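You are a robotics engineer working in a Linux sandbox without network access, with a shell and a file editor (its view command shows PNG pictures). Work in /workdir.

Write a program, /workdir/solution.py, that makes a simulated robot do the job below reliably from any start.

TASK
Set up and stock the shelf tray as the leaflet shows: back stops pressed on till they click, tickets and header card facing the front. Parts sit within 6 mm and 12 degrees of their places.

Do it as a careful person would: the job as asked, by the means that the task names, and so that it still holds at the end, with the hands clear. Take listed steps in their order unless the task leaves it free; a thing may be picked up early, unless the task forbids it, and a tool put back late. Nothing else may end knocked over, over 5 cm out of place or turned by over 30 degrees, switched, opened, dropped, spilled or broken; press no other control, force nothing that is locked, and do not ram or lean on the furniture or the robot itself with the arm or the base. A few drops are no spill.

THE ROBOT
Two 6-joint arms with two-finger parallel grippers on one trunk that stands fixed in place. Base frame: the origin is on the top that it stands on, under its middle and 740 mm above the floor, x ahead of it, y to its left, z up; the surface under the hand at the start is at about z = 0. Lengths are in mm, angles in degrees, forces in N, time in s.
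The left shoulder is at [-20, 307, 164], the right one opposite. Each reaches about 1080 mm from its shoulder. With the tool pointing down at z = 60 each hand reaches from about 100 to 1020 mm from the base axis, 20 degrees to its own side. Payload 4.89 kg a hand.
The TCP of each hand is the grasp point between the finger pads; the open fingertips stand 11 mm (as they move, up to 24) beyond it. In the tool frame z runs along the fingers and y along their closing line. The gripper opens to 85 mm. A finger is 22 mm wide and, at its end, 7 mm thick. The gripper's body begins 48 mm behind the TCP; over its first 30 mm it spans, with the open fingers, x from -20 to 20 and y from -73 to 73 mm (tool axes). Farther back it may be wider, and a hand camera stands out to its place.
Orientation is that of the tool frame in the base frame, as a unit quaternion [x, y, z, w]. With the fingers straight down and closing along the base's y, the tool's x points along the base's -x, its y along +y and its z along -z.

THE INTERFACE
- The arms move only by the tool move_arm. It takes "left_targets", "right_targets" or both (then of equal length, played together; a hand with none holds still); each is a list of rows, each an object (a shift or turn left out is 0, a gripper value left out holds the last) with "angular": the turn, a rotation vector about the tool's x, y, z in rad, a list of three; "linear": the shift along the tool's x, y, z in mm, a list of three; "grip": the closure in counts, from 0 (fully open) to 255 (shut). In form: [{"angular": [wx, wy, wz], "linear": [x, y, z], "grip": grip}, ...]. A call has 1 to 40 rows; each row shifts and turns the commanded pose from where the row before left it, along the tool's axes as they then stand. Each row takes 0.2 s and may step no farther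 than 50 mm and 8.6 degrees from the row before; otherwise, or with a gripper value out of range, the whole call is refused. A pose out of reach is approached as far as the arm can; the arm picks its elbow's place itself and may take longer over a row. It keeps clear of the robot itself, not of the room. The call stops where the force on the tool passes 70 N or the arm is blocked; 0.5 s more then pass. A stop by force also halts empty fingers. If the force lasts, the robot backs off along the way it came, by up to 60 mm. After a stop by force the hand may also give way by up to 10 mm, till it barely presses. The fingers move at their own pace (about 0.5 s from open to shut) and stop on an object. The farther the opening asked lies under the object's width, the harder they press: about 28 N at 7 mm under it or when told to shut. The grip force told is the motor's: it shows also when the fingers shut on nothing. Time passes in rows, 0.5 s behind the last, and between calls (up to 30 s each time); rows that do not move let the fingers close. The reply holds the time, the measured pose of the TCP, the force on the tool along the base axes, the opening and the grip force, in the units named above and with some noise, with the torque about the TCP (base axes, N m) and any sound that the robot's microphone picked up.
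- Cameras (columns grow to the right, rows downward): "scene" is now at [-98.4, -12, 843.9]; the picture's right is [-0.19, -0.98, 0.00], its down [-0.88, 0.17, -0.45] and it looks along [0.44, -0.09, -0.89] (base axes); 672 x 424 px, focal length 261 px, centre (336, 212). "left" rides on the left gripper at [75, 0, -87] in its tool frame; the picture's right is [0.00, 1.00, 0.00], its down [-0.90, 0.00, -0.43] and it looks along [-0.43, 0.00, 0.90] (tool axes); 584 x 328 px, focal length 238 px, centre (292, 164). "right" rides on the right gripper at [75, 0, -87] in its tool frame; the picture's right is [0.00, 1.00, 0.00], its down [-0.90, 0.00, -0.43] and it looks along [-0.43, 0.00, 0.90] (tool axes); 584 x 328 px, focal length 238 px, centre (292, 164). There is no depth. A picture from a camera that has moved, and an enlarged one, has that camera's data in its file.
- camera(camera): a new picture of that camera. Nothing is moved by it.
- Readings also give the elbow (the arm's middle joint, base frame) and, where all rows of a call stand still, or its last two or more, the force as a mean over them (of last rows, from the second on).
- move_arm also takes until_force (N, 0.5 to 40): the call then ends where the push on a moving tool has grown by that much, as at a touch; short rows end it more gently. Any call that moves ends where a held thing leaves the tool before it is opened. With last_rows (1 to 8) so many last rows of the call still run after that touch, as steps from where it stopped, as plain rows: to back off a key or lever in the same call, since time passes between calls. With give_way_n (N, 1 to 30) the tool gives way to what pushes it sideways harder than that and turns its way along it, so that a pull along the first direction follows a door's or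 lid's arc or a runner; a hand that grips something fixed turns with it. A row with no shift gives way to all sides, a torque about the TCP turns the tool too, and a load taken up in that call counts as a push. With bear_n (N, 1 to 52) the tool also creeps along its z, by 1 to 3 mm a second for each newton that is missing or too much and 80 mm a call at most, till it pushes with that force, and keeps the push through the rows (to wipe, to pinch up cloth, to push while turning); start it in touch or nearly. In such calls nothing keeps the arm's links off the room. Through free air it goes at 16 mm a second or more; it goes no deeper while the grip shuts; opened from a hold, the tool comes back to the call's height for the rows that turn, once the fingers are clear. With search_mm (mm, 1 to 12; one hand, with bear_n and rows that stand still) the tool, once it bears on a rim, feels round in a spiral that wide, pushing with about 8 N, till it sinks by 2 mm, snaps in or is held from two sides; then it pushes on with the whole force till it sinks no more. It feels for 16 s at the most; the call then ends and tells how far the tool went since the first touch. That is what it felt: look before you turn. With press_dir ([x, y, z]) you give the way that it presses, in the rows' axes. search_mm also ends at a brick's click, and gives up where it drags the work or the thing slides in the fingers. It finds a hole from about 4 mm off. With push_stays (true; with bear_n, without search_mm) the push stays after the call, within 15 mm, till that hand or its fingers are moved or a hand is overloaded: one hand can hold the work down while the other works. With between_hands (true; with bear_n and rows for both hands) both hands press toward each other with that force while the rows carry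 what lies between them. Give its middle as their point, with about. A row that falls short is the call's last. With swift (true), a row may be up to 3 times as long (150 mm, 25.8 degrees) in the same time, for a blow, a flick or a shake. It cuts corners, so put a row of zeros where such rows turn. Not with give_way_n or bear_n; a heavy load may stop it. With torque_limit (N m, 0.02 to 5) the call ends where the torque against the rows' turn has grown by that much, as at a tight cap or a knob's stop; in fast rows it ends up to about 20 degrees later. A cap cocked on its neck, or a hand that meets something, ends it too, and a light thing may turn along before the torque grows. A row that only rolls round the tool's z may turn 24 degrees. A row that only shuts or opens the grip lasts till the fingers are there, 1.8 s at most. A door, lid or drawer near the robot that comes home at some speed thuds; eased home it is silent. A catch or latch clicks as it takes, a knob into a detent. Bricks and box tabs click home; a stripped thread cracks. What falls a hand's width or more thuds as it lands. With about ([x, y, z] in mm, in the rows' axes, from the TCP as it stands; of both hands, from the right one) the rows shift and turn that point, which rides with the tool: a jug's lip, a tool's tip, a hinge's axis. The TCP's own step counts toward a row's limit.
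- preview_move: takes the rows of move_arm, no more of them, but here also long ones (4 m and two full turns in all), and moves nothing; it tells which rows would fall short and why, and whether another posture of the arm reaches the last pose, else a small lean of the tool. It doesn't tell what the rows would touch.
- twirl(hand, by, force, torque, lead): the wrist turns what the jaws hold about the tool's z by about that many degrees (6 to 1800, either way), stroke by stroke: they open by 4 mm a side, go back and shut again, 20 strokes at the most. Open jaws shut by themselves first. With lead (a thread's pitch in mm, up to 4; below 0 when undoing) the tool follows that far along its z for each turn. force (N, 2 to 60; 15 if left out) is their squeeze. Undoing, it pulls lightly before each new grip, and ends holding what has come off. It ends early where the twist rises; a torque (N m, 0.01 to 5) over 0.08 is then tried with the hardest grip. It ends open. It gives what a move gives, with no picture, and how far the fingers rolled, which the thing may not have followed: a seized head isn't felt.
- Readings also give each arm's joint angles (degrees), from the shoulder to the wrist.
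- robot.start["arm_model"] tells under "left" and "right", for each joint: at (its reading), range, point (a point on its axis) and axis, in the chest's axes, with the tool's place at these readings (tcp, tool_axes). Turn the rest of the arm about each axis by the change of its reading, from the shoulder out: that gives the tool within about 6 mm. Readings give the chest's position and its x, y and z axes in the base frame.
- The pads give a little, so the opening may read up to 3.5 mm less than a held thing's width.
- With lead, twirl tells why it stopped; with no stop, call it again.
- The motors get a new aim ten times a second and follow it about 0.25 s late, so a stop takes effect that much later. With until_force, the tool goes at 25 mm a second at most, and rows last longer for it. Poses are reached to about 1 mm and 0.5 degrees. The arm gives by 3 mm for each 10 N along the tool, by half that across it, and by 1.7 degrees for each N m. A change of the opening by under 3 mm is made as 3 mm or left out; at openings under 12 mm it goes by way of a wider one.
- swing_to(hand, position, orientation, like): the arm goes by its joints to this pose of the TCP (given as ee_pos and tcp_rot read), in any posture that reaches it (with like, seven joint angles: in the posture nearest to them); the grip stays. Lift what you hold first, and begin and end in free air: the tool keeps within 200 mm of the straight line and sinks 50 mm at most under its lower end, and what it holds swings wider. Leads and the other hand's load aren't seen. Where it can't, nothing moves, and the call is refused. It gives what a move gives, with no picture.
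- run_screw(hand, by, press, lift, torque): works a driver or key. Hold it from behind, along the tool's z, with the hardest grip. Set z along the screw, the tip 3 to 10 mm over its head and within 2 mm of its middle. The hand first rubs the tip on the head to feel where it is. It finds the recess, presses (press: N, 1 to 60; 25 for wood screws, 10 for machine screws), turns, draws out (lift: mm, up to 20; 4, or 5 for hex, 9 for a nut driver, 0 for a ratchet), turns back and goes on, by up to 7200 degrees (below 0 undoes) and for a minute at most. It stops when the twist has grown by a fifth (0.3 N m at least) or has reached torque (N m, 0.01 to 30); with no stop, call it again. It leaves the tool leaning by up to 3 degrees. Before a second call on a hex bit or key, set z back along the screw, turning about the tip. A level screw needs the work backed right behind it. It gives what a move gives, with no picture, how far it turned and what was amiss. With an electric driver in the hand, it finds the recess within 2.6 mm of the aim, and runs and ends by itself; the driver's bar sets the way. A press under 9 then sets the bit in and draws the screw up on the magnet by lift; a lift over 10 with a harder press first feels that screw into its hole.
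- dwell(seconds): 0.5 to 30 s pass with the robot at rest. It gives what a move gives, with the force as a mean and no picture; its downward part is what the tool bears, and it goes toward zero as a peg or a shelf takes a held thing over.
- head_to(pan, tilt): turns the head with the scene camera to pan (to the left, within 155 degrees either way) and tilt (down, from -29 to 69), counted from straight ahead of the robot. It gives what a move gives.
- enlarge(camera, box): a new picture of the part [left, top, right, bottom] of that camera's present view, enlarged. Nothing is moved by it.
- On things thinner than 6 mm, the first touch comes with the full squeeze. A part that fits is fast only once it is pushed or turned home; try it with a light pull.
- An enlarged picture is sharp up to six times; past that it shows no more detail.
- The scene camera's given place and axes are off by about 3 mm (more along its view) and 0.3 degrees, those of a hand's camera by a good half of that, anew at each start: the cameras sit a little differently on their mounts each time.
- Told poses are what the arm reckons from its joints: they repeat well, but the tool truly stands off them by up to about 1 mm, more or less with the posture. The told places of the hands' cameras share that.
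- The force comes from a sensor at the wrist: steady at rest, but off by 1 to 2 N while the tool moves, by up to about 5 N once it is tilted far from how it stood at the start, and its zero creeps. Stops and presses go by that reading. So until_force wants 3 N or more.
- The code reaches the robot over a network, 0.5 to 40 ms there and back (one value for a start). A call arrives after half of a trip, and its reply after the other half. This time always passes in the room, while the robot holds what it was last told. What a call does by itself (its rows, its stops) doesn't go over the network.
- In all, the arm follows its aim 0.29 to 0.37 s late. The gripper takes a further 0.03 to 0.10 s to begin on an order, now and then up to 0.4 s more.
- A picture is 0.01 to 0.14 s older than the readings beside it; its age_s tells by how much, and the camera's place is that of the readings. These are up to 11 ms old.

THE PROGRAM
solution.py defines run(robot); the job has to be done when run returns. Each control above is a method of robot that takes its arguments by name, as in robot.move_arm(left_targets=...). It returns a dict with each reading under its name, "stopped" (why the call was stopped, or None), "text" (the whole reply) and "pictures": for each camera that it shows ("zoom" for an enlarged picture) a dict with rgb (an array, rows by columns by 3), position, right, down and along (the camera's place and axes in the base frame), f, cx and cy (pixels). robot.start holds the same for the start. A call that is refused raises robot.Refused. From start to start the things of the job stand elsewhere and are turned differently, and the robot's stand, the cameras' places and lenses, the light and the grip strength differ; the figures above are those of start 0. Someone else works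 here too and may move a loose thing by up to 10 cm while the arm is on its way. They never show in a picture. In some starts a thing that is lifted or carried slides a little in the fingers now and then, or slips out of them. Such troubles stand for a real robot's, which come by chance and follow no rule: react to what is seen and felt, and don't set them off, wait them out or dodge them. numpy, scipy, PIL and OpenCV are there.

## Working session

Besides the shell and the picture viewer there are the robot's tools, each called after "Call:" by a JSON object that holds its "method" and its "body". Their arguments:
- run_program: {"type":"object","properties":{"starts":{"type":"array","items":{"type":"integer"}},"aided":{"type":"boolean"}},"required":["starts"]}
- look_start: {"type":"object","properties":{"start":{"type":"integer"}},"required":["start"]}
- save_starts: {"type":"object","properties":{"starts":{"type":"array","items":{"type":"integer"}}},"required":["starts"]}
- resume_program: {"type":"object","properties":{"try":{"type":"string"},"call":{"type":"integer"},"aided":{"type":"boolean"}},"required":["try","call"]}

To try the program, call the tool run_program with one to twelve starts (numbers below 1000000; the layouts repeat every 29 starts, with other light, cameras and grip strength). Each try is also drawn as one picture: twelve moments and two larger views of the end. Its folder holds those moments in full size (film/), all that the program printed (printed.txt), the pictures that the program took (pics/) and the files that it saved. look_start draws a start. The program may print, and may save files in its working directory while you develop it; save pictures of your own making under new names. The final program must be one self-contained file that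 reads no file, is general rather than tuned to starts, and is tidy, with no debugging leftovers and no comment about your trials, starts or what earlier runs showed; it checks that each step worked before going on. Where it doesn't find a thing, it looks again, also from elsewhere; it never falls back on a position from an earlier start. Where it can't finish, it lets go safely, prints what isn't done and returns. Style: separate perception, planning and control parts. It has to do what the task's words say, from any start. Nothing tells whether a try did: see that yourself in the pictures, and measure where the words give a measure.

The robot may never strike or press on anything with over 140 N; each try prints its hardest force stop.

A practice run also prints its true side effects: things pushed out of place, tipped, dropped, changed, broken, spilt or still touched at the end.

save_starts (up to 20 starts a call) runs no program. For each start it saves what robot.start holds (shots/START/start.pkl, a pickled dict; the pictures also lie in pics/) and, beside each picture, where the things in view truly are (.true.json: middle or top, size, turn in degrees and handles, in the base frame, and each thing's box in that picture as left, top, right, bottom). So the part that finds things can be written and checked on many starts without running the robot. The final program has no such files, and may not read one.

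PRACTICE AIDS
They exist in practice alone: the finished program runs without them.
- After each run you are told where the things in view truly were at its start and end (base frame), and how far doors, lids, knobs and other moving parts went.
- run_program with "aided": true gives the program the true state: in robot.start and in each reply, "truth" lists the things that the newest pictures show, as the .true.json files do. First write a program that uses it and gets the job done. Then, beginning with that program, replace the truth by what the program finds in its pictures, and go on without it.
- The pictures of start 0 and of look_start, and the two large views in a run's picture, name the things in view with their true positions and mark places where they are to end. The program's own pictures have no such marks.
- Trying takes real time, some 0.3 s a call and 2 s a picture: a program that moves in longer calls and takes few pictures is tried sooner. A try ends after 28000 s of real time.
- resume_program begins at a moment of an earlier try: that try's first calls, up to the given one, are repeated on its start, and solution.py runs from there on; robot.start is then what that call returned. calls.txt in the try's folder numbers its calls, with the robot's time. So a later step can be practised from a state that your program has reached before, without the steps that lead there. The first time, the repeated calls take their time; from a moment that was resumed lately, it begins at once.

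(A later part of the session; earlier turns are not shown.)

```bash
cd /workdir/dev; cat src/e_fit.py src/e_stock.py src/e_track.py src/f_grasp.py
```

```text
class EdgeScan:
    """Looks across the visible edges of a shape in one view for edges in the picture."""

    def __init__(self, view, shape, pose, reach, others, member=None):
        line, spin = shape.outline, pose[:3, :3].T
        points = apply(pose, line.points)
        sight = unit(view.eye - points)
        facing = [(n @ spin * sight).sum(1) > 0.02 for n in (line.one, line.other)]
        pixels, _ = view.project(points)
        keep = np.nonzero((facing[0] | facing[1]) & view.covers(pixels))[0]
        solid = Boxes.joined([shape.boxes.grown(-0.25).at(pose), view.blockers, others])
        keep = keep[~(solid.hide(points[keep], view.eye) | view.arms.hide(points[keep], view.eye))]
        self.view, self.count = view, len(keep)
        self.local, self.points = line.points[keep], points[keep]
        if not self.count:
            return
        self.pixels, self.scale = view.project(self.points)
        along = unit(view.project(self.points + line.tangents[keep] @ spin)[0] - self.pixels)
        outward = view.project(self.points + (line.one + line.other)[keep] @ spin)[0] - self.pixels
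        across = along[:, ::-1] * (1, -1)
        self.across = across * np.where((across * outward).sum(1) < 0, -1, 1)[:, None]
        self.step = 0.5 * np.median(self.scale)
        half = int(np.ceil(reach / self.step)) + 4
        self.offsets = np.arange(-half, half + 1) * self.step
        spots = self.pixels[:, None] + self.across[:, None] * (self.offsets / self.scale[:, None])[..., None]
        tones = sum(sample(view.tones, spots + k * along[:, None]) for k in (-1.5, 0, 1.5)) / 3
        slope = np.linalg.norm(np.gradient(tones, axis=1), axis=2) * 2
        before, after = np.roll(slope, 1, 1), np.roll(slope, -1, 1)
        self.strength = slope ** 2 / (slope ** 2 + 0.035 ** 2) * ((slope >= before) & (slope > after))
        self.strength[:, [0, -1]] = 0
        self.peaks = self.offsets + self.step * np.clip(
            0.5 * (before - after) / (before - 2 * slope + after - 1e-9), -0.5, 0.5)
        if member is not None:
            fits = sample(member, spots)
            inner, outer = np.roll(fits, 4, 1), np.roll(fits, -4, 1)
            crease = (facing[0] & facing[1])[keep, None]
            self.strength *= inner * np.where(crease, 0.6 * outer, 1 - 0.6 * outer)

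    def motion(self, points):
        """How far across the edges (mm) the scan's points have gone if they now lie there."""
        return ((self.view.project(points)[0] - self.pixels) * self.across).sum(1) * self.scale

    def response(self, blur):
        """Nearness to an edge of the picture, at each offset."""
        spread = max(blur, 2 * self.step) / self.step
        taps = np.arange(-int(2 * spread) - 1, int(2 * spread) + 2)
        shape = np.exp(-0.5 * (taps / spread) ** 2)
        return np.max([w * np.roll(self.strength, k, 1) for k, w in zip(taps, shape)], 0)

    def nearest(self, expected, width):
        """Offset and weight of the likeliest edge near the expected offsets."""
        width = max(width, 2 * self.step)
        weights = self.strength * np.exp(-0.5 * ((self.peaks - expected[:, None]) / width) ** 2)
        rows, best = np.arange(self.count), weights.argmax(1)
        return self.peaks[rows, best], weights[rows, best]


@dataclass
class Fit:
    pose: np.ndarray
    support: float = 0.0        # share of the visible outline that lies on an edge
    count: int = 0
    doubt: np.ndarray = None    # rough error along each free direction
    scans: list = ()


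def fit_outline(views, shape, pose, freedoms, reach, others=None, colour=None, pivot=None):
    """Moves a shape till its edges lie on the pictures' edges.

    freedoms are steps (see nudge) in the pivot's frame; the search covers plus and minus
    each of them, and reach is the farthest that this moves an edge.
    """
    others = Boxes.spanning() if others is None else others
    pivot = frame(position=pose[:3, 3]) if pivot is None else pivot
    freedoms = np.array(freedoms, float)
    amounts = np.zeros(len(freedoms))

    def moved(amounts):
        return pivot @ nudge(amounts @ freedoms) @ inverse(pivot) @ pose

    def scan(reach):
        scans = [EdgeScan(v, shape, moved(amounts), reach, others, colour and v.member(colour)) for v in views]
        scans = [s for s in scans if s.count]
        return scans, [np.column_stack([s.motion(apply(moved(amounts + 0.01 * e), s.local)) / 0.01
                                        for e in np.eye(len(freedoms))]) for s in scans]

    scans, slopes = scan(reach)
    if sum(s.count for s in scans) < 8:
        return Fit(pose, doubt=np.full(len(freedoms), 99.0))
    levers = np.percentile(np.abs(np.concatenate(slopes)), 90, axis=0)
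    pace = max(0.45, reach / 11, 2 * min(s.step for s in scans))
    most = {3: 12, 4: 4}.get(len(freedoms), 1)
    grid = np.array(list(itertools.product(
        *[np.linspace(-1, 1, 2 * int(np.clip(np.ceil(lever / pace), 1, most)) + 1) for lever in levers])))
    pace = max(pace, levers.max() / most / 2)
    scores = np.zeros(len(grid))
    for s, slope in zip(scans, slopes):
        rows = np.arange(0, s.count, 1 + s.count // 500)
        columns = np.rint(grid @ slope[rows].T / s.step).astype(int) + len(s.offsets) // 2
        scores += s.response(0.6 * pace)[rows, np.clip(columns, 0, len(s.offsets) - 1)].mean(1) * s.count
    amounts = grid[np.argmax(scores * (1 - 0.01 * (grid ** 2).sum(1)))]

    scans, slopes = scan(2.5 * pace)
    if sum(s.count for s in scans) < 8:
        return Fit(pose, doubt=np.full(len(freedoms), 99.0))
    slope, more = np.concatenate(slopes), np.zeros(len(freedoms))
    noise = np.concatenate([np.maximum(s.scale, 0.3) for s in scans])
    for width in np.geomspace(pace, 0.3, 6):
        found, weights = np.concatenate([s.nearest(k @ more, width) for s, k in zip(scans, slopes)], 1)
        weighted = slope * (weights / noise ** 2 / 6)[:, None]
        normal = weighted.T @ slope + np.eye(len(freedoms))
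        more = np.linalg.solve(normal, weighted.T @ found - amounts)
    doubt = np.sqrt(np.diag(np.linalg.inv(normal))) * np.abs(freedoms).max(1)
    return Fit(moved(amounts + more), weights.mean(), len(weights), doubt, scans)


def on_table(shift_by, turn_by):
    """The freedoms of a thing that rests on the table."""
    return [(shift_by, 0, 0, 0, 0, 0), (0, shift_by, 0, 0, 0, 0), (0, 0, 0, 0, 0, turn_by)]


def calibrate(views, plate, others):
    """The error of a hand camera's mount and the plate's pose, from views with the hand turned."""
    values = np.zeros(9)
    spreads = np.array([5, 5, 2, 1.8, 1.8, 1.8, 0.15, 0.15, 0.15])

    def plate_at(values):
        return plate @ shift(*values[:2]) @ turn(Z, values[2])

    for reach in (7.0, 2.0, 1.2):
        marks = []
        for view in views:
            view.pose = view.told @ nudge(values[3:])
            fit = fit_outline([view], PLATE.shape, plate_at(values), on_table(reach, reach / 5), 1.3 * reach, others)
            if fit.support > 0.3:
                scan = EdgeScan(view, PLATE.shape, fit.pose, 2.0, others)
                offsets, weights = scan.nearest(np.zeros(scan.count), 0.5)
                marks.append((scan, offsets, np.sqrt(weights / 12) / np.maximum(scan.scale, 0.4)))
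        if len(marks) < 3:
            return None

        def misses(values):
            for scan, _, _ in marks:
                scan.view.pose = scan.view.told @ nudge(values[3:])
            return np.concatenate([(scan.motion(apply(plate_at(values), scan.local)) - offsets) * weights
                                   for scan, offsets, weights in marks] + [0.3 * values / spreads])

        values = least_squares(misses, values, loss="soft_l1", f_scale=0.2, x_scale=spreads, max_nfev=20).x
    return values[3:], plate_at(values)


def paints_of(thing):
    return (thing.colour,) if thing.colour else thing.kind.colours


def loaded_skin(world, thing):
    """The skin of a thing together with what sits in it."""
    return Skin.joined([skin_of(one.kind, paints_of(one)).at(inverse(thing.pose) @ one.pose)
                        for one in world.riders(thing) + [thing]])


def refine(views, world, thing, reach):
    """Fits a thing that rests on the table or in a slot to the edges in the views."""
    degrees = min(12, np.degrees(2 * reach / thing.kind.shape.size[:2].max()))
    return fit_outline(views, thing.kind.shape, thing.pose, on_table(reach, degrees), 1.6 * reach,
                       world.obstacles(thing), None if thing.kind is PLATE else (thing.colour,))


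def best_views(views, thing, count):
    """The views that show the most of a thing, and the most sharply."""
    points = apply(thing.pose, thing.kind.shape.outline.points[::9])
    return sorted(views, key=lambda view: -view.lens.trust * (
        view.shows(points) / np.maximum(view.project(points)[1], 1)).sum())[:count]


def orient_plate(views, world, pose):
    """The plate's outline is the same either way round, but only one way do its dark slots fit."""
    def brightness(view, fit):
        rims = apply(fit.pose, [apply(slot.floor, (x, y, slot.rim)) for slot in PLATE.slots if slot.kind is FENCE
                                for x in range(-100, 101, 5) for y in (-4, 4)])
        return sample(view.tones, view.project(rims)[0][None]).mean()

    plates = [Thing(PLATE, "grey", pose @ turn(Z, degrees)) for degrees in (0, 180)]
    views = best_views(views, plates[0], 3)
    ways = [[refine([view], world, plate, 6) for view in views] for plate in plates]
    fits = max(ways, key=lambda fits: sum(fit.support - brightness(view, fit) for view, fit in zip(views, fits)))
    return max(fits, key=lambda fit: fit.support).pose


def tell_colours(sights, parts):
    """Gives like parts their colours, each as often as the others."""
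    def agreement(colours):
        return sum(Find.at(sights, skin_of(part.kind, (colour,)), part.pose).share
                   for part, colour in zip(parts, itertools.cycle(colours)))

    for part, colour in zip(parts, itertools.cycle(max(itertools.permutations(parts[0].kind.colours), key=agreement))):
        part.colour = colour


def take_stock(views, world):
    """Finds in the views what is missing of the things that stand on the table."""
    sights = [Sight(view, world) for view in views]
    for thing in world.missing:
        find = search(sights, loaded_skin(world, thing), thing.kind, world.table)
        if not find.sure:
            continue
        riders, seen_before = world.riders(thing), thing.position.any()
        if seen_before and thing.kind.slots:
            find.pose = min(find.pose, find.pose @ turn(Z, 180), key=lambda pose: difference(pose, thing.pose)[1])
        elif thing.kind is PLATE:
            find.pose = orient_plate(views, world, find.pose)
        world.move(thing, find.pose)
        if riders and not seen_before:
            tell_colours(sights, riders)
        for sight, new in itertools.product(sights, [thing] + riders):
            sight.account_for(new)


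def presence(views, world, thing):
    """How the colours in the views agree with a thing's standing where it is thought to."""
    sights = [Sight(view, world, [thing] + world.riders(thing)) for view in views]
    return Find.at(sights, loaded_skin(world, thing), thing.pose)


FLIPS = (frame(), turn(Z, 180), turn(X, 180), turn(Y, 180))


def anyhow(shift_by, turn_by):
    """The freedoms of a part that leans on others."""
    return np.diag([shift_by] * 3 + [turn_by] * 3)


def free_seats(world, part):
    """(seat, carrier, slot) wherever the part may have dropped in."""
    return [(carrier.pose @ slot.seat, carrier, slot) for carrier in world.things for slot in carrier.kind.slots
            if slot.kind is part.kind is not STOP and world.sitting_in(slot) in (None, part)]


def search_fallen(views, world, part):
    """The likeliest pose of a part that may lie or lean anyhow near where it last was."""
    sights, skin = [Sight(view, world, [part]) for view in views], skin_of(part.kind, (part.colour,))
    shape, spans = part.kind.shape, part.position[:2, None] + (-280, 280)
    random, size, count = np.random.default_rng(0), shape.size.max(), 20000
    spots = np.array([spot for z in (8, 35, 70) for spot in hot_spots(sights, (part.colour,), spans, z, size, 4)])
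    poses = np.tile(np.eye(4), (count, 1, 1))
    angles = random.normal(size=(count, 3)) * (999, 10 if size > 100 else 999, 999)
    poses[:, :3, :3] = Rotation.from_euler("ZYX", angles, degrees=True).as_matrix()
    poses[:, :3, 3] = random.choice(spots, count) + random.normal(0, size / 8, (count, 3))
    poses[:, 2, 3] = random.exponential(10, count) - (poses[:, 2, :3] @ shape.corners.T).min(1)
    starts = [*poses[np.argsort(-merit(sights, skin.thinned(), poses))[:40]], part.pose,
              search(sights, skin, part.kind, spans).pose] + [seat for seat, _, _ in free_seats(world, part)]

    def score(poses):
        sunk = np.maximum(-(poses[:, 2, :3] @ shape.corners.T + poses[:, 2, 3:]).min(1) - 1, 0)
        return merit(sights, skin, poses) - sunk * skin.area / 20

    best = climb(score, np.array(starts), anyhow(size / 16, 8), 24)[0]
    best = climb(score, np.array([best @ flip for flip in FLIPS]), anyhow(size / 24, 5), 24, keep=4)[0]
    return Find.at(sights, skin, best)


def levelled(pose, like):
    """The pose with the tilt and height of another, or None if they differ much."""
    axis = np.cross(like[2, :3], pose[2, :3])
    degrees = np.degrees(np.arctan2(np.linalg.norm(axis), like[2, :3] @ pose[2, :3]))
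    if degrees < 4 and abs(pose[2, 3] - like[2, 3]) < 3:
        return shift(z=like[2, 3] - pose[2, 3]) @ pose @ turn(unit(axis), degrees)
    return None


def fit_fallen(views, world, part):
    """Fits a fallen part to the edges in close views, and notes if it rests on the table or in a slot."""
    def fitted(pose, freedoms):
        return fit_outline(views, part.kind.shape, pose, freedoms, 5, world.obstacles(part), (part.colour,))

    fit = max((fitted(fitted(part.pose @ flip, anyhow(3, 3)).pose, anyhow(1.5, 1.5))
               for flip in (FLIPS[::2] if part.kind is DIVIDER else FLIPS[:1])), key=lambda fit: fit.support)
    seats = [seat for seat in free_seats(world, part) if difference(seat[0], fit.pose)[0] < 6]
    part.carrier, part.slot = seats[0][1:] if seats else (None, None)
    for rest, flip in itertools.product([seat[0] for seat in seats] or part.kind.rests, FLIPS):
        level = levelled(fit.pose, rest @ flip)
        if level is not None:
            return fitted(level, on_table(2, 2))
    return fit


def lettered(rows):
    """Whether brightness goes up and down along a row."""
    trend = np.polynomial.polynomial.polyfit(np.arange(rows.shape[1]), rows.T, 2)
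    return (rows - np.polynomial.polynomial.polyval(np.arange(rows.shape[1]), trend)).std(1).max() > 0.03


def banded(rows):
    """Whether the foot is darker than the top."""
    return rows[0].mean() < rows[-1].mean() - 0.15


# What is printed on a part: a test, the face (turned so far from the front) and the patch on it (x0, x1, z0, z1).
PRINTS = {
    TICKET: [(lettered, 0, patch) for patch in ((-21, -14, 7, 14), (14, 21, 7, 14), (-12, 12, -2, 2))],
    HEADER: [(lettered, 0, (x, x + 50, 36, 54)) for x in (-80, -25, 30)],
    CARTON: [(banded, degrees, (-14, 14, -40, 40)) for degrees in (0, 90, 180, 270)],
}


def print_votes(view, others, kind, pose):
    """How many printed patches the view shows as they should be at this pose, less those that it shows otherwise."""
    votes = 0
    for test, degrees, (x0, x1, z0, z1) in PRINTS[kind]:
        face = pose @ turn(Z, degrees) @ shift(y=-kind.shape.size[int(degrees % 180 == 0)] / 2)
        xs, zs = np.meshgrid(np.linspace(x0, x1, 25), np.linspace(z0, z1, 7))
        points = apply(face, np.dstack([xs, 0 * xs, zs]))
        pixels, scale = view.project(points)
        corners = points[::3, ::6].reshape(-1, 3)
        if (unit(face[:3, 3] - view.eye) @ face[:3, 1] > 0.22 and scale.max() < (x1 - x0) / 9
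                and view.shows(corners).all() and not others.hide(corners, view.eye).any()):
            votes += 1 if test(sample(view.tones, pixels).mean(2)) else -1
    return votes


def orient_by_print(views, world, part):
    """Turns a part's pose the way that its print speaks for; tells whether that leaves no doubt."""
    flips, others = FLIPS if part.kind.has_front else FLIPS[::2], world.obstacles(part)
    votes = [sum(print_votes(view, others, part.kind, part.pose @ flip) for view in views) for flip in flips]
    part.pose = part.pose @ flips[np.argmax(votes)]
    return max(votes) > max(sorted(votes)[-2], 0)


# =====================================================================================
# PLANNING. A part goes to its place in one carry, or by way of a spot where it is taken anew.
# =====================================================================================

TRAVEL_MARGIN = 18.0        # between the hand with its load and the room, on the way
TRAVEL_HEIGHT = 100.0       # of their lowest point, on the way
GRASP_MARGIN = 1.0          # between the fingers and the neighbours of what they take
PAD = np.array([(x, 0.0, -z) for x in np.arange(-10.5, 11) for z in np.arange(0.5, 30)])    # from the fingertips


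@dataclass(eq=False)
class Grasp:
    tool: np.ndarray        # in the part's frame
    width: float
    opening: float          # of the fingers on their way to the part
    cost: float
    final: bool = False     # fit for putting the part into the tray
    low: bool = False       # the fingertips go down to what the part lies on

    @property
    def squeeze(self):
        """The opening to ask for: thin parts are held by their faces with all force, others gently."""
        return 0.0 if self.width < 10 else self.width - 3.5

    @property
    def release(self):
        return max(self.width + 6, 14)


def way_out(tool):
    """The steepest way up that runs along the pads."""
    return unit(Z - tool[2, 1] * tool[:3, 1])


def along(way, distance):
    return shift(*(way * distance))


def both_signs(values):
    return sorted({sign * value for value in values for sign in (-1, 1)})


def pinches(spot, closing, approach, width, cost, **flags):
    """The grasps whose fingertips end at the spot, coming along the approach."""
    for axis, (play, more) in itertools.product((closing, -closing), ((13, 0), (7, 3))):
        tool = frame(np.column_stack([np.cross(axis, approach), axis, approach]), spot)
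        yield Grasp(tool @ shift(z=-fingertip(width)), width, min(max(width + play, 13), OPEN), cost + more, **flags)


# Closing axis, depth of the fingertips, offsets across, leans, cost, fit for the tray.
GRASP_STYLES = {
    STOP: [(Y, 28, (0,), (0, 15), 0, True), (Y, 28, (0,), (30, 45, 60), 2, False),
           (X, 28, (0,), (0, 20, 40, 60), 3, False)],
    DIVIDER: [(Y, 24, (14, 24, 34), (0, 15, 30), 0, True)],
    FENCE: [(Y, 18, (0,), (0, 15, 30), 0, True), (Y, 18, (LANE,), (0, 15), 5, True)],
    CARTON: [(Y, 13.5, (0,), (0,), 0, True), (Y, 24, (0, 14), (0, 20, 40), 1, False),
             (X, 24, (0, 8), (0, 20, 40), 2, False)],
    TICKET: [(X, 16, (0,), (0, 10, 20, 30, 40, 50), 0, True)],
    HEADER: [(Y, 28, (0,), (0, 15, 30), 0, True)],
}


@functools.lru_cache(maxsize=None)
def top_grasps(kind):
    """Grasps on a part's top end."""
    grasps = []
    for closing, depth, offsets, leans, cost, final in GRASP_STYLES[kind]:
        width = 8.0 if kind is STOP and closing is Y else kind.shape.size @ closing
        for offset, lean in itertools.product(both_signs(offsets), both_signs(leans)):
            approach = apply(turn(closing, lean), -Z)
            height = kind.height / 2 - depth + 8 + 5.5 * abs(np.sin(np.radians(lean)))
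            spot = offset * np.cross(closing, Z) + height * Z + 8 * approach
            grasps += pinches(spot, closing, approach, width,
                              cost + abs(lean) / 8 + (abs(offset) - offsets[0]) / 5, final=final)
    return grasps


def pinch_on(boxes, tips, closing):
    """Pads with their tips at this pose: the area that they would hold, its width, and where its middle lies."""
    points = np.abs(boxes.local(apply(tips, PAD))) * (1 - closing)
    met = (points <= boxes.halves[:, None]).all(2)
    if not met.any():
        return 0, 0, 0
    ends = boxes[met.any(1)].corners() @ closing
    outermost = (ends.min(1) < ends.min() + 1, ends.max(1) > ends.max() - 1)
    return min(met[met.any(1)][rows].any(0).sum() for rows in outermost), np.ptp(ends), (ends.min() + ends.max()) / 2


def low_grasps(part):
    """Grasps on a part that lies anyhow: the pads' leading edge goes down beside it."""
    shape, up = part.kind.shape, part.pose[2, :3]
    for closing in (axis for axis in (X, Y, Z) if abs(up @ axis) < 0.87 and shape.size @ axis < 75):
        down = -unit(up - (up @ closing) * closing)
        level = np.cross(closing, down)
        for offset, lean in itertools.product(both_signs((0, 0.25, 0.5)), both_signs((0, 25, 45, 60))):
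            ray = offset * (shape.corners @ level).max() * level + np.arange(-130, 130, 0.25)[:, None] * down
            ray = ray[shape.boxes.distance(ray) < 0.01]
            approach = apply(turn(closing, lean), down)
            axes = np.column_stack([np.cross(closing, approach), closing, approach])
            if not len(ray) or approach @ up > -0.42:
                continue
            room = (apply(part.pose, ray[0])[2] - GRASP_MARGIN - 0.1) / -(down @ up)
            for depth in sorted({min(depth, room) for depth in (20, 9, 4.5, 2.9)}):
                spot = ray[0] + depth * down - 11 * np.sign(np.round(axes[:, 0] @ down, 3)) * axes[:, 0]
                area, width, middle = pinch_on(shape.boxes, frame(axes, spot), closing)
                if area >= 7:
                    cost = 3 + abs(lean) / 25 + 3 * abs(offset) + 12 / np.sqrt(area)
                    yield from pinches(spot + middle * closing, closing, approach, width, cost, low=depth < 5 or room < 20)


def grasps_on(part):
    """The grasps that come from above, cheapest first."""
    grasps = [grasp for grasp in top_grasps(part.kind) if (part.pose @ grasp.tool)[2, 2] < -0.45]
    if part.pose[2, 2] < 0.98:
        grasps += low_grasps(part)
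    return sorted(grasps, key=lambda grasp: grasp.cost)


def share(one, other):
    """Whether two hands can come to these grasps and leave them, each while the other holds on."""
    return all(gripper(one.opening).at(one.tool @ shift(z=-a)).clearance(gripper(other.opening).at(other.tool @ shift(z=-b))) > 6
               for a, b in ((0, 0), (0, 25), (0, 50), (25, 0), (50, 0)))


def loaded(part, grasp):
    """The hand's boxes with the part in it."""
    return Boxes.joined([gripper(grasp.width), part.kind.shape.boxes.at(inverse(grasp.tool))])


def lying_ways(kind):
    """The poses in which a part stays on the bare table, with each of its like faces down."""
    return [rest @ flip for rest in kind.rests for flip in (frame(), turn(Z, 180))]
```

```bash
cd /workdir/dev; cat src/f_plan.py src/g_control.py
```

```text
def slack(posture, hand, obstacles, margin):
    """By how much an arm keeps clear of the room and of itself; below zero it doesn't."""
    if posture is None:
        return -99.0
    links, hand = posture.links, hand.at(posture.tool)
    root = links[posture.ROOT]
    return min(hand.clearance(obstacles, margin + 30) - margin, links[posture.BEYOND].clearance(obstacles) - 8,
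               root.clearance(links[posture.WRIST]) - 30, root.clearance(hand) - 15,
               links[posture.FOREARM].clearance(hand) - 15, TRUNK.clearance(hand) - 18, TRUNK.clearance(links) - 12)


def slack_between(posture, hand, neighbour, far_hand=OPEN_HAND):
    """The same for the other arm."""
    hand, far_hand = hand.at(posture.tool), far_hand.at(neighbour.tool)
    return min(neighbour.links.clearance(posture.links), neighbour.links.clearance(hand),
               posture.links.clearance(far_hand), hand.clearance(far_hand, 60)) - 25


def upright(side, pan, roll=0):
    """The posture in which an arm waits."""
    return Posture(side, (pan, 0, 30, 30, 90, roll))


def swing(a, b):
    """The postures from one to another, with all joints moving together."""
    count = int(np.ceil(np.abs(a.joints - b.joints) @ (1, 1, 0.7, 0.4, 0.4, 0.25) / 2)) + 1
    return [Posture(a.side, joints) for joints in np.linspace(a.joints, b.joints, count + 1)]


@dataclass
class Spot:
    """Somewhere to set a part down."""
    pose: np.ndarray
    carrier: Thing = None
    slot: Slot = None


@dataclass
class Reach:
    """A hand on a part, with a clear way to it, and the other arm's rests that leave that way clear."""
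    side: str
    grasp: Grasp
    tool: np.ndarray
    rests: list
    cost: float


@dataclass
class Carry:
    part: Thing
    spot: Spot
    pick: Reach
    put: Reach
    cost: float
    meeting: np.ndarray = None      # the part's pose as it goes from one hand to the other


@contextlib.contextmanager
def supposed(part, spot):
    """For planning ahead, takes a part as set down at a spot."""
    before = dict(vars(part))
    vars(part).update(vars(spot), doubtful=False)
    yield
    vars(part).update(before)


def cheapest(carries):
    return min(filter(None, carries), key=lambda carry: carry.cost, default=None)


def suits(grasp, spot):
    """Whether a part can be set down there from above in this grasp."""
    tool = spot.pose @ grasp.tool
    return tool[2, 2] < -0.42 and abs(tool[2, 1]) < 0.15 and (grasp.final or not spot.slot or spot.carrier.kind is not PLATE)


class Planner:
    """Chooses hands, grasps and ways, for the world and the arms as they now stand."""

    def __init__(self, world, postures, barred=()):
        self.world, self.barred = world, barred
        self.random = np.random.default_rng(0)
        self.pans = {side: self.pan_span(postures[side]) for side in SIDES}
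        self.rests = {side: self.rest_postures(side) for side in SIDES}

    def obstacles(self, *without):
        return Boxes.joined([self.world.room(), self.world.obstacles(*without)])

    def pan_span(self, posture):
        """How far an arm can pan before its shoulder meets something."""
        obstacles, now = self.world.obstacles(), posture.joints[0]

        def room(pan):
            return upright(posture.side, pan).links[Posture.SHOULDER].clearance(obstacles)

        least = min(3.0, room(now) - 0.01)
        return [list(itertools.takewhile(lambda pan: room(pan) >= least, np.arange(now, 170 * way, way)))[-1]
                for way in (-1, 1)]

    def rest_postures(self, side):
        low, high = self.pans[side]
        pans = sorted(set(np.clip((-135, -90, -45, 0, 40), low, high).round()))
        postures, obstacles = [upright(side, pan) for pan in pans], self.obstacles()
        return [posture for posture in postures if slack(posture, OPEN_HAND, obstacles, 30) > 5]

    def rests_beside(self, postures, hand):
        """The other arm's rests that leave room for these postures."""
        return [rest for rest in self.rests[other(postures[0].side)]
                if all(slack_between(posture, hand, rest) >= 0 for posture in postures)]

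    def reaching(self, side, tool):
        """The posture for a pose that the arm can get to, or None."""
        posture, (low, high) = Posture.reaching(side, tool), self.pans[side]
        barred = any(side == failed and max(difference(tool, pose)) < 25 for failed, pose in self.barred)
        return posture if posture and low - 1 <= posture.joints[0] <= high + 1 and not barred else None

    def outlook(self, side, point, height, degrees):
        """A pose, with the tool at this height and turned about so far, from which the hand's camera sees a point."""
        obstacles, sight = self.obstacles(), CAMERA_MOUNT[:3, 2]
        aimed = CAMERA_MOUNT[:3, 3] + sight * (height - CAMERA_MOUNT[2, 3]) / sight[2]
        steps = itertools.product(both_signs((0, 1, 2, 3)), both_signs((0, 1, 2, 3)), both_signs((0, 1, 2)), (0, 1, 2))
        for x, y, turns, up in sorted(steps, key=np.linalg.norm):
            tool = (shift(point[0] + x * height / 6, point[1] + y * height / 6, up * 40)
                    @ turn(Z, degrees + 20 * turns) @ DOWN @ shift(*-aimed))
            posture = self.reaching(side, tool)
            if slack(posture, OPEN_HAND, obstacles, TRAVEL_MARGIN + 5) >= 0 and self.rests_beside([posture], OPEN_HAND):
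                return posture
        return None

    def reach(self, side, part, pose, grasp, gap):
        """How a hand with this opening comes down to the part at this pose, or None."""
        tool, obstacles = pose @ grasp.tool, self.obstacles(part)
        postures = [self.reaching(side, along(way_out(tool), up) @ tool) for up in (0, 100, 20, 45, 70)]
        if None in postures:
            return None
        least = slack(postures[0], gripper(grasp.width), obstacles, GRASP_MARGIN)
        obstacles = Boxes.joined([obstacles, part.kind.shape.boxes.at(pose)])
        for posture in postures:
            least = least if least < 0 else min(least, slack(posture, gripper(gap), obstacles, GRASP_MARGIN))
        rests = least >= 0 and self.rests_beside(postures[:2], gripper(gap))
        if not rests:
            return None
        distance = np.linalg.norm(tool[:2, 3] - base_of(side)[:2])
        return Reach(side, grasp, tool, rests, 4 / (1 + least) + max(0, distance - 750) / 80
                     + (postures[0].joints[5] / 170) ** 4 + 2 * (1 - len(rests) / len(self.rests[other(side)])))

    def picks(self, part):
        """The grasps on a part where it is, and a function that tells the reaches for one of them."""
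        pose = part.pose

        @functools.lru_cache(maxsize=None)
        def reaches(grasp):
            return list(filter(None, (self.reach(side, part, pose, grasp, grasp.opening) for side in SIDES)))

        return grasps_on(part), reaches

    def puts(self, part, side, grasp, spots):
        for spot in spots:
            put = suits(grasp, spot) and self.reach(side, part, spot.pose, grasp, grasp.release)
            if put:
                # A ticket is set in with the camera over the tray's front, where no carton hides the plate.
                put.cost += 2 * (spot.carrier is self.world.plate and part.kind is TICKET and grasp.tool[1, 0] > 0)
                yield spot, put

    def direct(self, part, picks, spots):
        """The cheapest carry in one hand."""
        (grasps, reaches), carries = picks, []
        for grasp in [grasp for grasp in grasps if suits(grasp, spots[0])]:
            if any(grasp.cost > carry.cost - 1 for carry in carries) or len(carries) > 7:
                break
            carries += [Carry(part, spot, pick, put, grasp.cost + pick.cost + put.cost
                              + difference(part.pose, spot.pose)[1] / 180)
                        for pick in reaches(grasp) for spot, put in self.puts(part, pick.side, grasp, spots)]
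        return cheapest(carries)

    def handed_over(self, part, picks, spots):
        """The cheapest carry in which one hand takes the part from the other."""
        grasps, reaches = picks
        starts = list(itertools.islice(itertools.chain.from_iterable(map(reaches, grasps)), 80))
        ends = [end for grasp in top_grasps(part.kind) if starts and grasp.final and grasp.opening > grasp.width + 10
                for side in SIDES for end in self.puts(part, side, grasp, spots)]
        carries = [Carry(part, spot, pick, put, 10 + pick.grasp.cost + pick.cost + put.grasp.cost + put.cost)
                   for pick in starts for spot, put in ends if put.side != pick.side]
        apart = (carry for carry in sorted(carries, key=lambda carry: carry.cost) if share(carry.pick.grasp, carry.put.grasp))
        for carry in itertools.islice(apart, 25):
            carry.meeting = self.meeting(carry)
            if carry.meeting is not None:
                return carry
        return None

    def meeting(self, carry):
        """A pose in mid-air at which both hands can hold the part, or None."""
        reaches = carry.pick, carry.put
        left, right = (reach.grasp.tool for reach in sorted(reaches, key=lambda reach: reach.side))
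        apart = unit(right[:3, 2] - left[:3, 2])
        ahead = unit(np.cross(left[:3, 2] + right[:3, 2] + 0.01 * left[:3, 0], apart))
        level, obstacles = inverse(frame(np.column_stack([ahead, apart, np.cross(ahead, apart)]))), self.obstacles(carry.part)
        for pitch, yaw, y, x in itertools.product((0, 30, 60), (0, 25, -25), (0, 150, -150, 300, -300), (380, 280, 480)):
            pose = shift(x, y, 300) @ turn(Z, yaw) @ turn(Y, -pitch) @ level
            postures = [[self.reaching(reach.side, pose @ reach.grasp.tool @ shift(z=-back)) for back in (0, 60, 120)]
                        for reach in reaches]
            if (all(slack(posture, loaded(carry.part, reach.grasp), obstacles, 30) >= 0
                    for reach, way in zip(reaches, postures) for posture in way)
                    and postures[0][0].links.clearance(postures[1][0].links) > 40
                    and all(self.rests_beside(way[::2], OPEN_HAND) for way in postures)):
                return pose
        return None

    def free_points(self, part):
        """Open points on the table, the roomiest near the part first."""
        (near, _), (right, left) = self.world.table
        points = table_grid(((near + 150, 600), (right + 150, left - 150)), 30, 10).reshape(-1, 3)
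        room = np.minimum(self.world.obstacles(part).distance(points), 110 + part.kind.shape.size.max() / 4)
        away = np.min([np.linalg.norm((points - base_of(side))[:, :2], axis=1) for side in SIDES], 0)
        worth = room - 0.15 * np.linalg.norm(points - part.position, axis=1) + 0.6 * np.minimum(away, 380)
        chosen = []
        for i in np.argsort(-worth):
            if (room[i] > 16 + part.kind.shape.size.max() / 2 and away[i] > 250
                    and all(np.linalg.norm(points[i, :2] - point) > 80 for point in chosen)):
                chosen.append(points[i, :2])
        return chosen[:8]

    def way_stations(self, part, standing):
        """Groups of like spots where the part can stand, or lie, till it is taken anew."""
        if standing and part.kind not in (STOP, CARTON):
            holder = next(thing for thing in self.world.kit if thing.kind in HOLDERS and thing.kind.slots[0].kind is part.kind)
            return [[Spot(holder.pose @ slot.seat @ turn(Z, flip), holder, slot)] for slot in holder.kind.slots
                    if holder.found and self.world.sitting_in(slot) in (None, part) for flip in (0, 180)]
        rests = part.kind.rests[:1] if standing else [max(lying_ways(part.kind), key=lambda rest: rest[2, :3] @ part.pose[2, :3])]
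        return [[Spot(shift(*point) @ turn(Z, degrees + flip) @ rest) for flip in ((0, 180) if standing else (0,))]
                for point in self.free_points(part) for degrees in range(0, 180 if standing else 360, 60) for rest in rests]

    def next_carry(self, slots):
        """The cheapest carry towards one of these slots, by as few way stations as can be."""
        pairs = [(part, slot) for slot in (slots if len(slots[0].kind.colours) > 1 else slots[:1])
                 for part in self.world.loose_parts if (part.kind, part.colour) == (slot.kind, slot.colour)]
        direct = {pair: self.plan(*pair, 0) for pair in pairs}
        roundabout = filter(None, (self.plan(*pair) for pair in pairs if not direct[pair]))
        if slots[0].kind is CARTON:
            # A carton in the tray may stand in a shoulder's way, so those that change hands are fetched first.
            carry = next(roundabout, None) or cheapest(direct.values())
        else:
            carry = cheapest(direct.values()) or next(roundabout, None)
        if carry:
            carry.put.rests = self.open_rests(carry)
        return carry

    def open_rests(self, carry):
        """Those rests of the idle arm from which it still gets to the most parts after this carry."""
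        with supposed(carry.part, carry.spot):
            busy, obstacles = Posture.reaching(carry.put.side, carry.put.tool), self.world.obstacles()
            rests = [rest for rest in carry.put.rests if rest.links[Posture.SHOULDER].clearance(obstacles) > 2]
            spans = [tuple(np.round(self.pan_span(rest), -1)) for rest in rests]
            if len(set(spans)) < 2:
                return rests or carry.put.rests
            counts = {}
            for span, rest in dict(zip(spans, rests)).items():
                later = Planner(self.world, {busy.side: busy, rest.side: rest})
                counts[span] = sum(any(map(reaches, grasps)) for grasps, reaches in map(later.picks, self.world.loose_parts))
        return [rest for rest, span in zip(rests, spans) if counts[span] == max(counts.values())]

    def plan(self, part, slot, stops=2):
        """The next carry towards a slot of the plate, by at most so many way stations."""
        plate, picks = self.world.plate, self.picks(part)
        spots = [Spot(plate.pose @ slot.seat @ turn(Z, flip), plate, slot) for flip in (0, 180)[:2 - part.kind.has_front]]
        carry = not part.doubtful and self.direct(part, picks, spots)
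        if carry or not stops:
            return carry or None
        return (self.detour(part, slot, self.direct, picks, True, 0)
                or not part.doubtful and self.handed_over(part, picks, spots)
                or self.detour(part, slot, self.handed_over, picks, True, 0)
                or stops > 1 and self.detour(part, slot, self.direct, picks, False, 1) or None)

    def detour(self, part, slot, means, picks, standing, stops):
        """The best carry to a way station from which the part can go on."""
        options = []
        for spots in self.way_stations(part, standing):
            first = means(part, picks, spots)
            if first:
                with supposed(part, first.spot):
                    second = self.plan(part, slot, stops)
                if second:
                    first.cost += second.cost
                    options.append(first)
            if len(options) >= 3:
                break
        return cheapest(options)

    def route(self, start, goal, hand, neighbour, far_hand, *without):
        """Legs of tool poses from one posture to another, or None."""
        obstacles, corners = self.obstacles(*without), hand.corners().reshape(-1, 3)
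        low, high = self.pans[start.side]

        def room(posture):
            own = slack(posture, hand, obstacles, TRAVEL_MARGIN)
            return own if posture is None else min(own, slack_between(posture, hand, neighbour, far_hand))

        def in_the_open(posture):
            return (posture is not None and low - 2 <= posture.joints[0] <= high + 2
                    and apply(posture.tool, corners)[:, 2].min() >= TRAVEL_HEIGHT and room(posture) >= 0)

        def clear(postures):
            return all(in_the_open(postures[i]) for i in self.random.permutation(len(postures)))

        def rises(end):
            """Straight ways up from an end that come out into the open."""
            way, least = [end], min(room(end), -TRAVEL_MARGIN) - 3
            while way[-1] and room(way[-1]) >= least and (len(way) == 1 or way[-1].tool[2, 3] < 520):
                if in_the_open(way[-1]):
                    yield list(way)
                way.append(Posture.reaching(end.side, shift(z=20) @ way[-1].tool))

        def legs(*ways):
            return [[posture.tool for posture in way] for way in ways if len(way) > 1]

        ups, downs = list(rises(start)), list(rises(goal))
        if not ups or not downs:
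            return None
        pairs = [[min(ways, key=lambda way: abs(way[-1].tool[2, 3] - height)) for ways in (ups, downs)]
                 for height in range(90, 541, 25)]
        for up, down in pairs:
            across = swing(up[-1], down[-1])
            if clear(across):
                return legs(up, across, down[::-1])
        for _ in range(400):
            up, down = pairs[self.random.integers(len(pairs))]
            joints = up[-1].joints + (down[-1].joints - up[-1].joints) * self.random.uniform(-0.1, 1.1, 6)
            joints[:3] += self.random.normal(0, 18, 3)
            joints[3:5] = joints[1] + joints[2], 90
            via = Posture.reaching(start.side, Posture(start.side, joints).tool)
            if in_the_open(via) and clear(swing(up[-1], via)) and clear(swing(via, down[-1])):
                return legs(up, swing(up[-1], via), swing(via, down[-1]), down[::-1])
        return None


# =====================================================================================
# CONTROL
# =====================================================================================

class Setback(Exception):
    """A step didn't work; the job looks again and goes on from what it finds."""


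def paced(poses, step, angle=7.0):
    """Row by row along a way, starting and ending softly."""
    lengths = [max(d / step, a / angle, 1e-6) for d, a in map(difference, poses, poses[1:])]
    marks = np.concatenate([[0], np.cumsum(lengths)])
    for count in itertools.count(1):
        speeds = np.minimum(1, np.minimum(np.arange(count) + 1, count - np.arange(count)) / 3)
        if speeds.sum() >= marks[-1]:
            break
    spots = np.interp(np.cumsum(speeds) / speeds.sum() * marks[-1], marks, np.arange(len(poses)))
    starts = np.minimum(spots.astype(int), len(poses) - 2)
    return [between(poses[i], poses[i + 1], spot - i) for i, spot in zip(starts, spots)]


@dataclass
class Hold:
    part: Thing
    grasp: Grasp
    pose: np.ndarray        # of the part, in the tool's frame


class Arm:
    """One arm and its gripper. Rows are steps from the commanded pose, so that is kept track of."""

    def __init__(self, robot, side, readings):
        self.robot, self.side, self.readings = robot, side, readings
        self.aim, self.hold, self.clicked = self.tool, None, False

    def reading(self, name):
        return self.readings[f"{self.side}_{name}"]

    @property
    def tool(self):
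        return frame(Rotation.from_quat(self.reading("tcp_rot")).as_matrix(), self.reading("ee_pos"))

    @property
    def posture(self):
        return Posture(self.side, np.delete(self.reading("joint angles"), 2))

    @property
    def gap(self):
        return self.reading("finger_gap")

    @property
    def hand(self):
        """The gripper's boxes with what it holds, in the tool's frame."""
        held = [self.hold.part.kind.shape.boxes.at(self.hold.pose)] if self.hold else []
        return Boxes.joined([gripper(round(self.gap))] + held)

    def grips(self, width):
        return max(width - 4, 2) < self.gap < width + 2.5 and self.reading("grasp_force") > 4

    def play(self, poses, gap=None, **options):
        """One row for each pose, with the fingers set in the last ones; tells why it was stopped."""
        steps = [inverse(a) @ b for a, b in zip([self.aim] + poses, poses)]
        rows = [{"linear": step[:3, 3].tolist(), "angular": rotation_vector(step).tolist()} for step in steps]
        if gap is not None:
            rows[-3:][0]["grip"] = int(np.clip(round(3 * (OPEN - gap)), 0, 255))
        for first in range(0, len(rows), 40):
            self.readings.update(self.robot.move_arm(**{f"{self.side}_targets": rows[first:first + 40]}, **options))
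            self.clicked |= any(sound in self.readings["text"] for sound in ("snap", "click"))
            if self.readings["stopped"]:
                break
        self.aim = self.tool if self.readings["stopped"] else poses[-1]
        if self.hold and not self.grips(self.hold.grasp.width):
            part, part.pose, self.hold = self.hold.part, self.tool @ self.hold.pose, None
            raise Setback(f"the {part.name} slipped out of the fingers")
        return self.readings["stopped"]

    def settle(self):
        """In free air the tool stands on its aim, so what lies between them is partly a wrong belief."""
        distance, degrees = difference(self.aim, self.tool)
        aim = between(self.aim, self.tool, 0.15 if degrees < 1.2 else 1.0)
        aim[:3, 3] = between(self.aim, self.tool, 1 - 0.5 / max(distance, 1.0))[:3, 3]
        self.aim = aim

    def follow(self, legs, gap=None, step=40.0):
        """Goes along the legs of a route, through free air."""
        poses = [self.aim]
        for leg in legs:
            poses += paced([poses[-1]] + leg[1:], step)
        if not legs and gap is None:
            return
        stopped = self.play(poses[1:] or poses, gap)
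        missed = difference(self.tool, poses[-1])[0] > 15
        self.settle()
        if stopped or missed:
            raise Setback(f"the {self.side} arm didn't get through: {stopped or 'it fell short'}")

    def go(self, tool, step=25.0):
        self.follow([[self.aim, tool]], step=step)

    def move_by(self, offset, step=20.0):
        self.go(shift(*offset) @ self.aim, step)

    def feel(self, tool, way, force, step=5.0):
        """Goes to the line that leads out from a pose, then along it to the pose; tells whether it met something."""
        out = (self.aim - tool)[:3, 3] @ way
        poses = paced([self.aim, along(way, out) @ tool], 10.0, 4.0)
        poses += [along(way, rest) @ tool for rest in np.linspace(out, 0, int(np.ceil(abs(out) / step)) + 1)[1:]]
        met = self.play(poses, until_force=force) is not None
        on_line = along(way, (self.tool - tool)[:3, 3] @ way) @ tool
        if met and max(difference(on_line, self.tool)) < 2.5:
            self.aim = on_line
        return met

    def set_gap(self, gap):
        self.play([self.aim], gap)

    def take_hold(self, part, grasp):
        """Shuts the fingers, which centres and squares the part between them."""
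        off = inverse(part.pose @ grasp.tool) @ self.tool
        self.set_gap(grasp.squeeze)
        if not self.grips(grasp.width):
            raise Setback(f"the fingers didn't get hold of the {part.name}")
        off = shift(off[0, 3], 0, off[2, 3]) @ turn(Y, np.degrees(rotation_vector(off)[1]))
        self.hold = Hold(part, grasp, inverse(grasp.tool @ off))

    def let_go(self):
        hold, self.hold = self.hold, None
        self.set_gap(hold.grasp.release)


class Cameras:
    """Takes pictures, and knows for each what the robot itself hides."""

    def __init__(self, robot, arms):
        self.robot, self.arms = robot, arms
        self.whole = dict(robot.start["pictures"])
        self.lenses = {"scene": Lens(0.25), "left": Lens(), "right": Lens()}

    def view_of(self, name, picture):
        arms = self.arms.values()
        return View(picture, self.lenses[name], Boxes.joined([MAST_FOOT] + [arm.hand.at(arm.tool) for arm in arms]),
                    Balls.joined([MAST] + [arm.posture.links for arm in arms]))

    def take(self, name, around=None):
        """A picture, enlarged round the given points if these lie close together."""
        whole = self.whole[name]
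        size = np.array(whole["rgb"].shape[1::-1])
        if around is not None:
            pose = self.arms[name].tool @ CAMERA_MOUNT if name in SIDES else camera_pose(whole)
            local = apply(inverse(pose), np.reshape(around, (-1, 3)))
            pixels = np.clip(local[:, :2] / np.maximum(local[:, 2:], 1) * whole["f"] + size / 2, 0, size)
            span = size * np.clip((np.ptp(pixels, axis=0) / size).max(), 0.2, 1)
            if span[0] < 0.85 * size[0]:
                corner = np.clip((pixels.min(0) + pixels.max(0) - span) / 2, 0, size - span)
                box = [int(value) for value in (*corner, *(corner + span))]
                return self.view_of(name, self.robot.enlarge(camera=name, box=box)["pictures"]["zoom"])
        self.whole[name] = self.robot.camera(camera=name)["pictures"][name]
        view = self.view_of(name, self.whole[name])
        view.balance()
        return view
```

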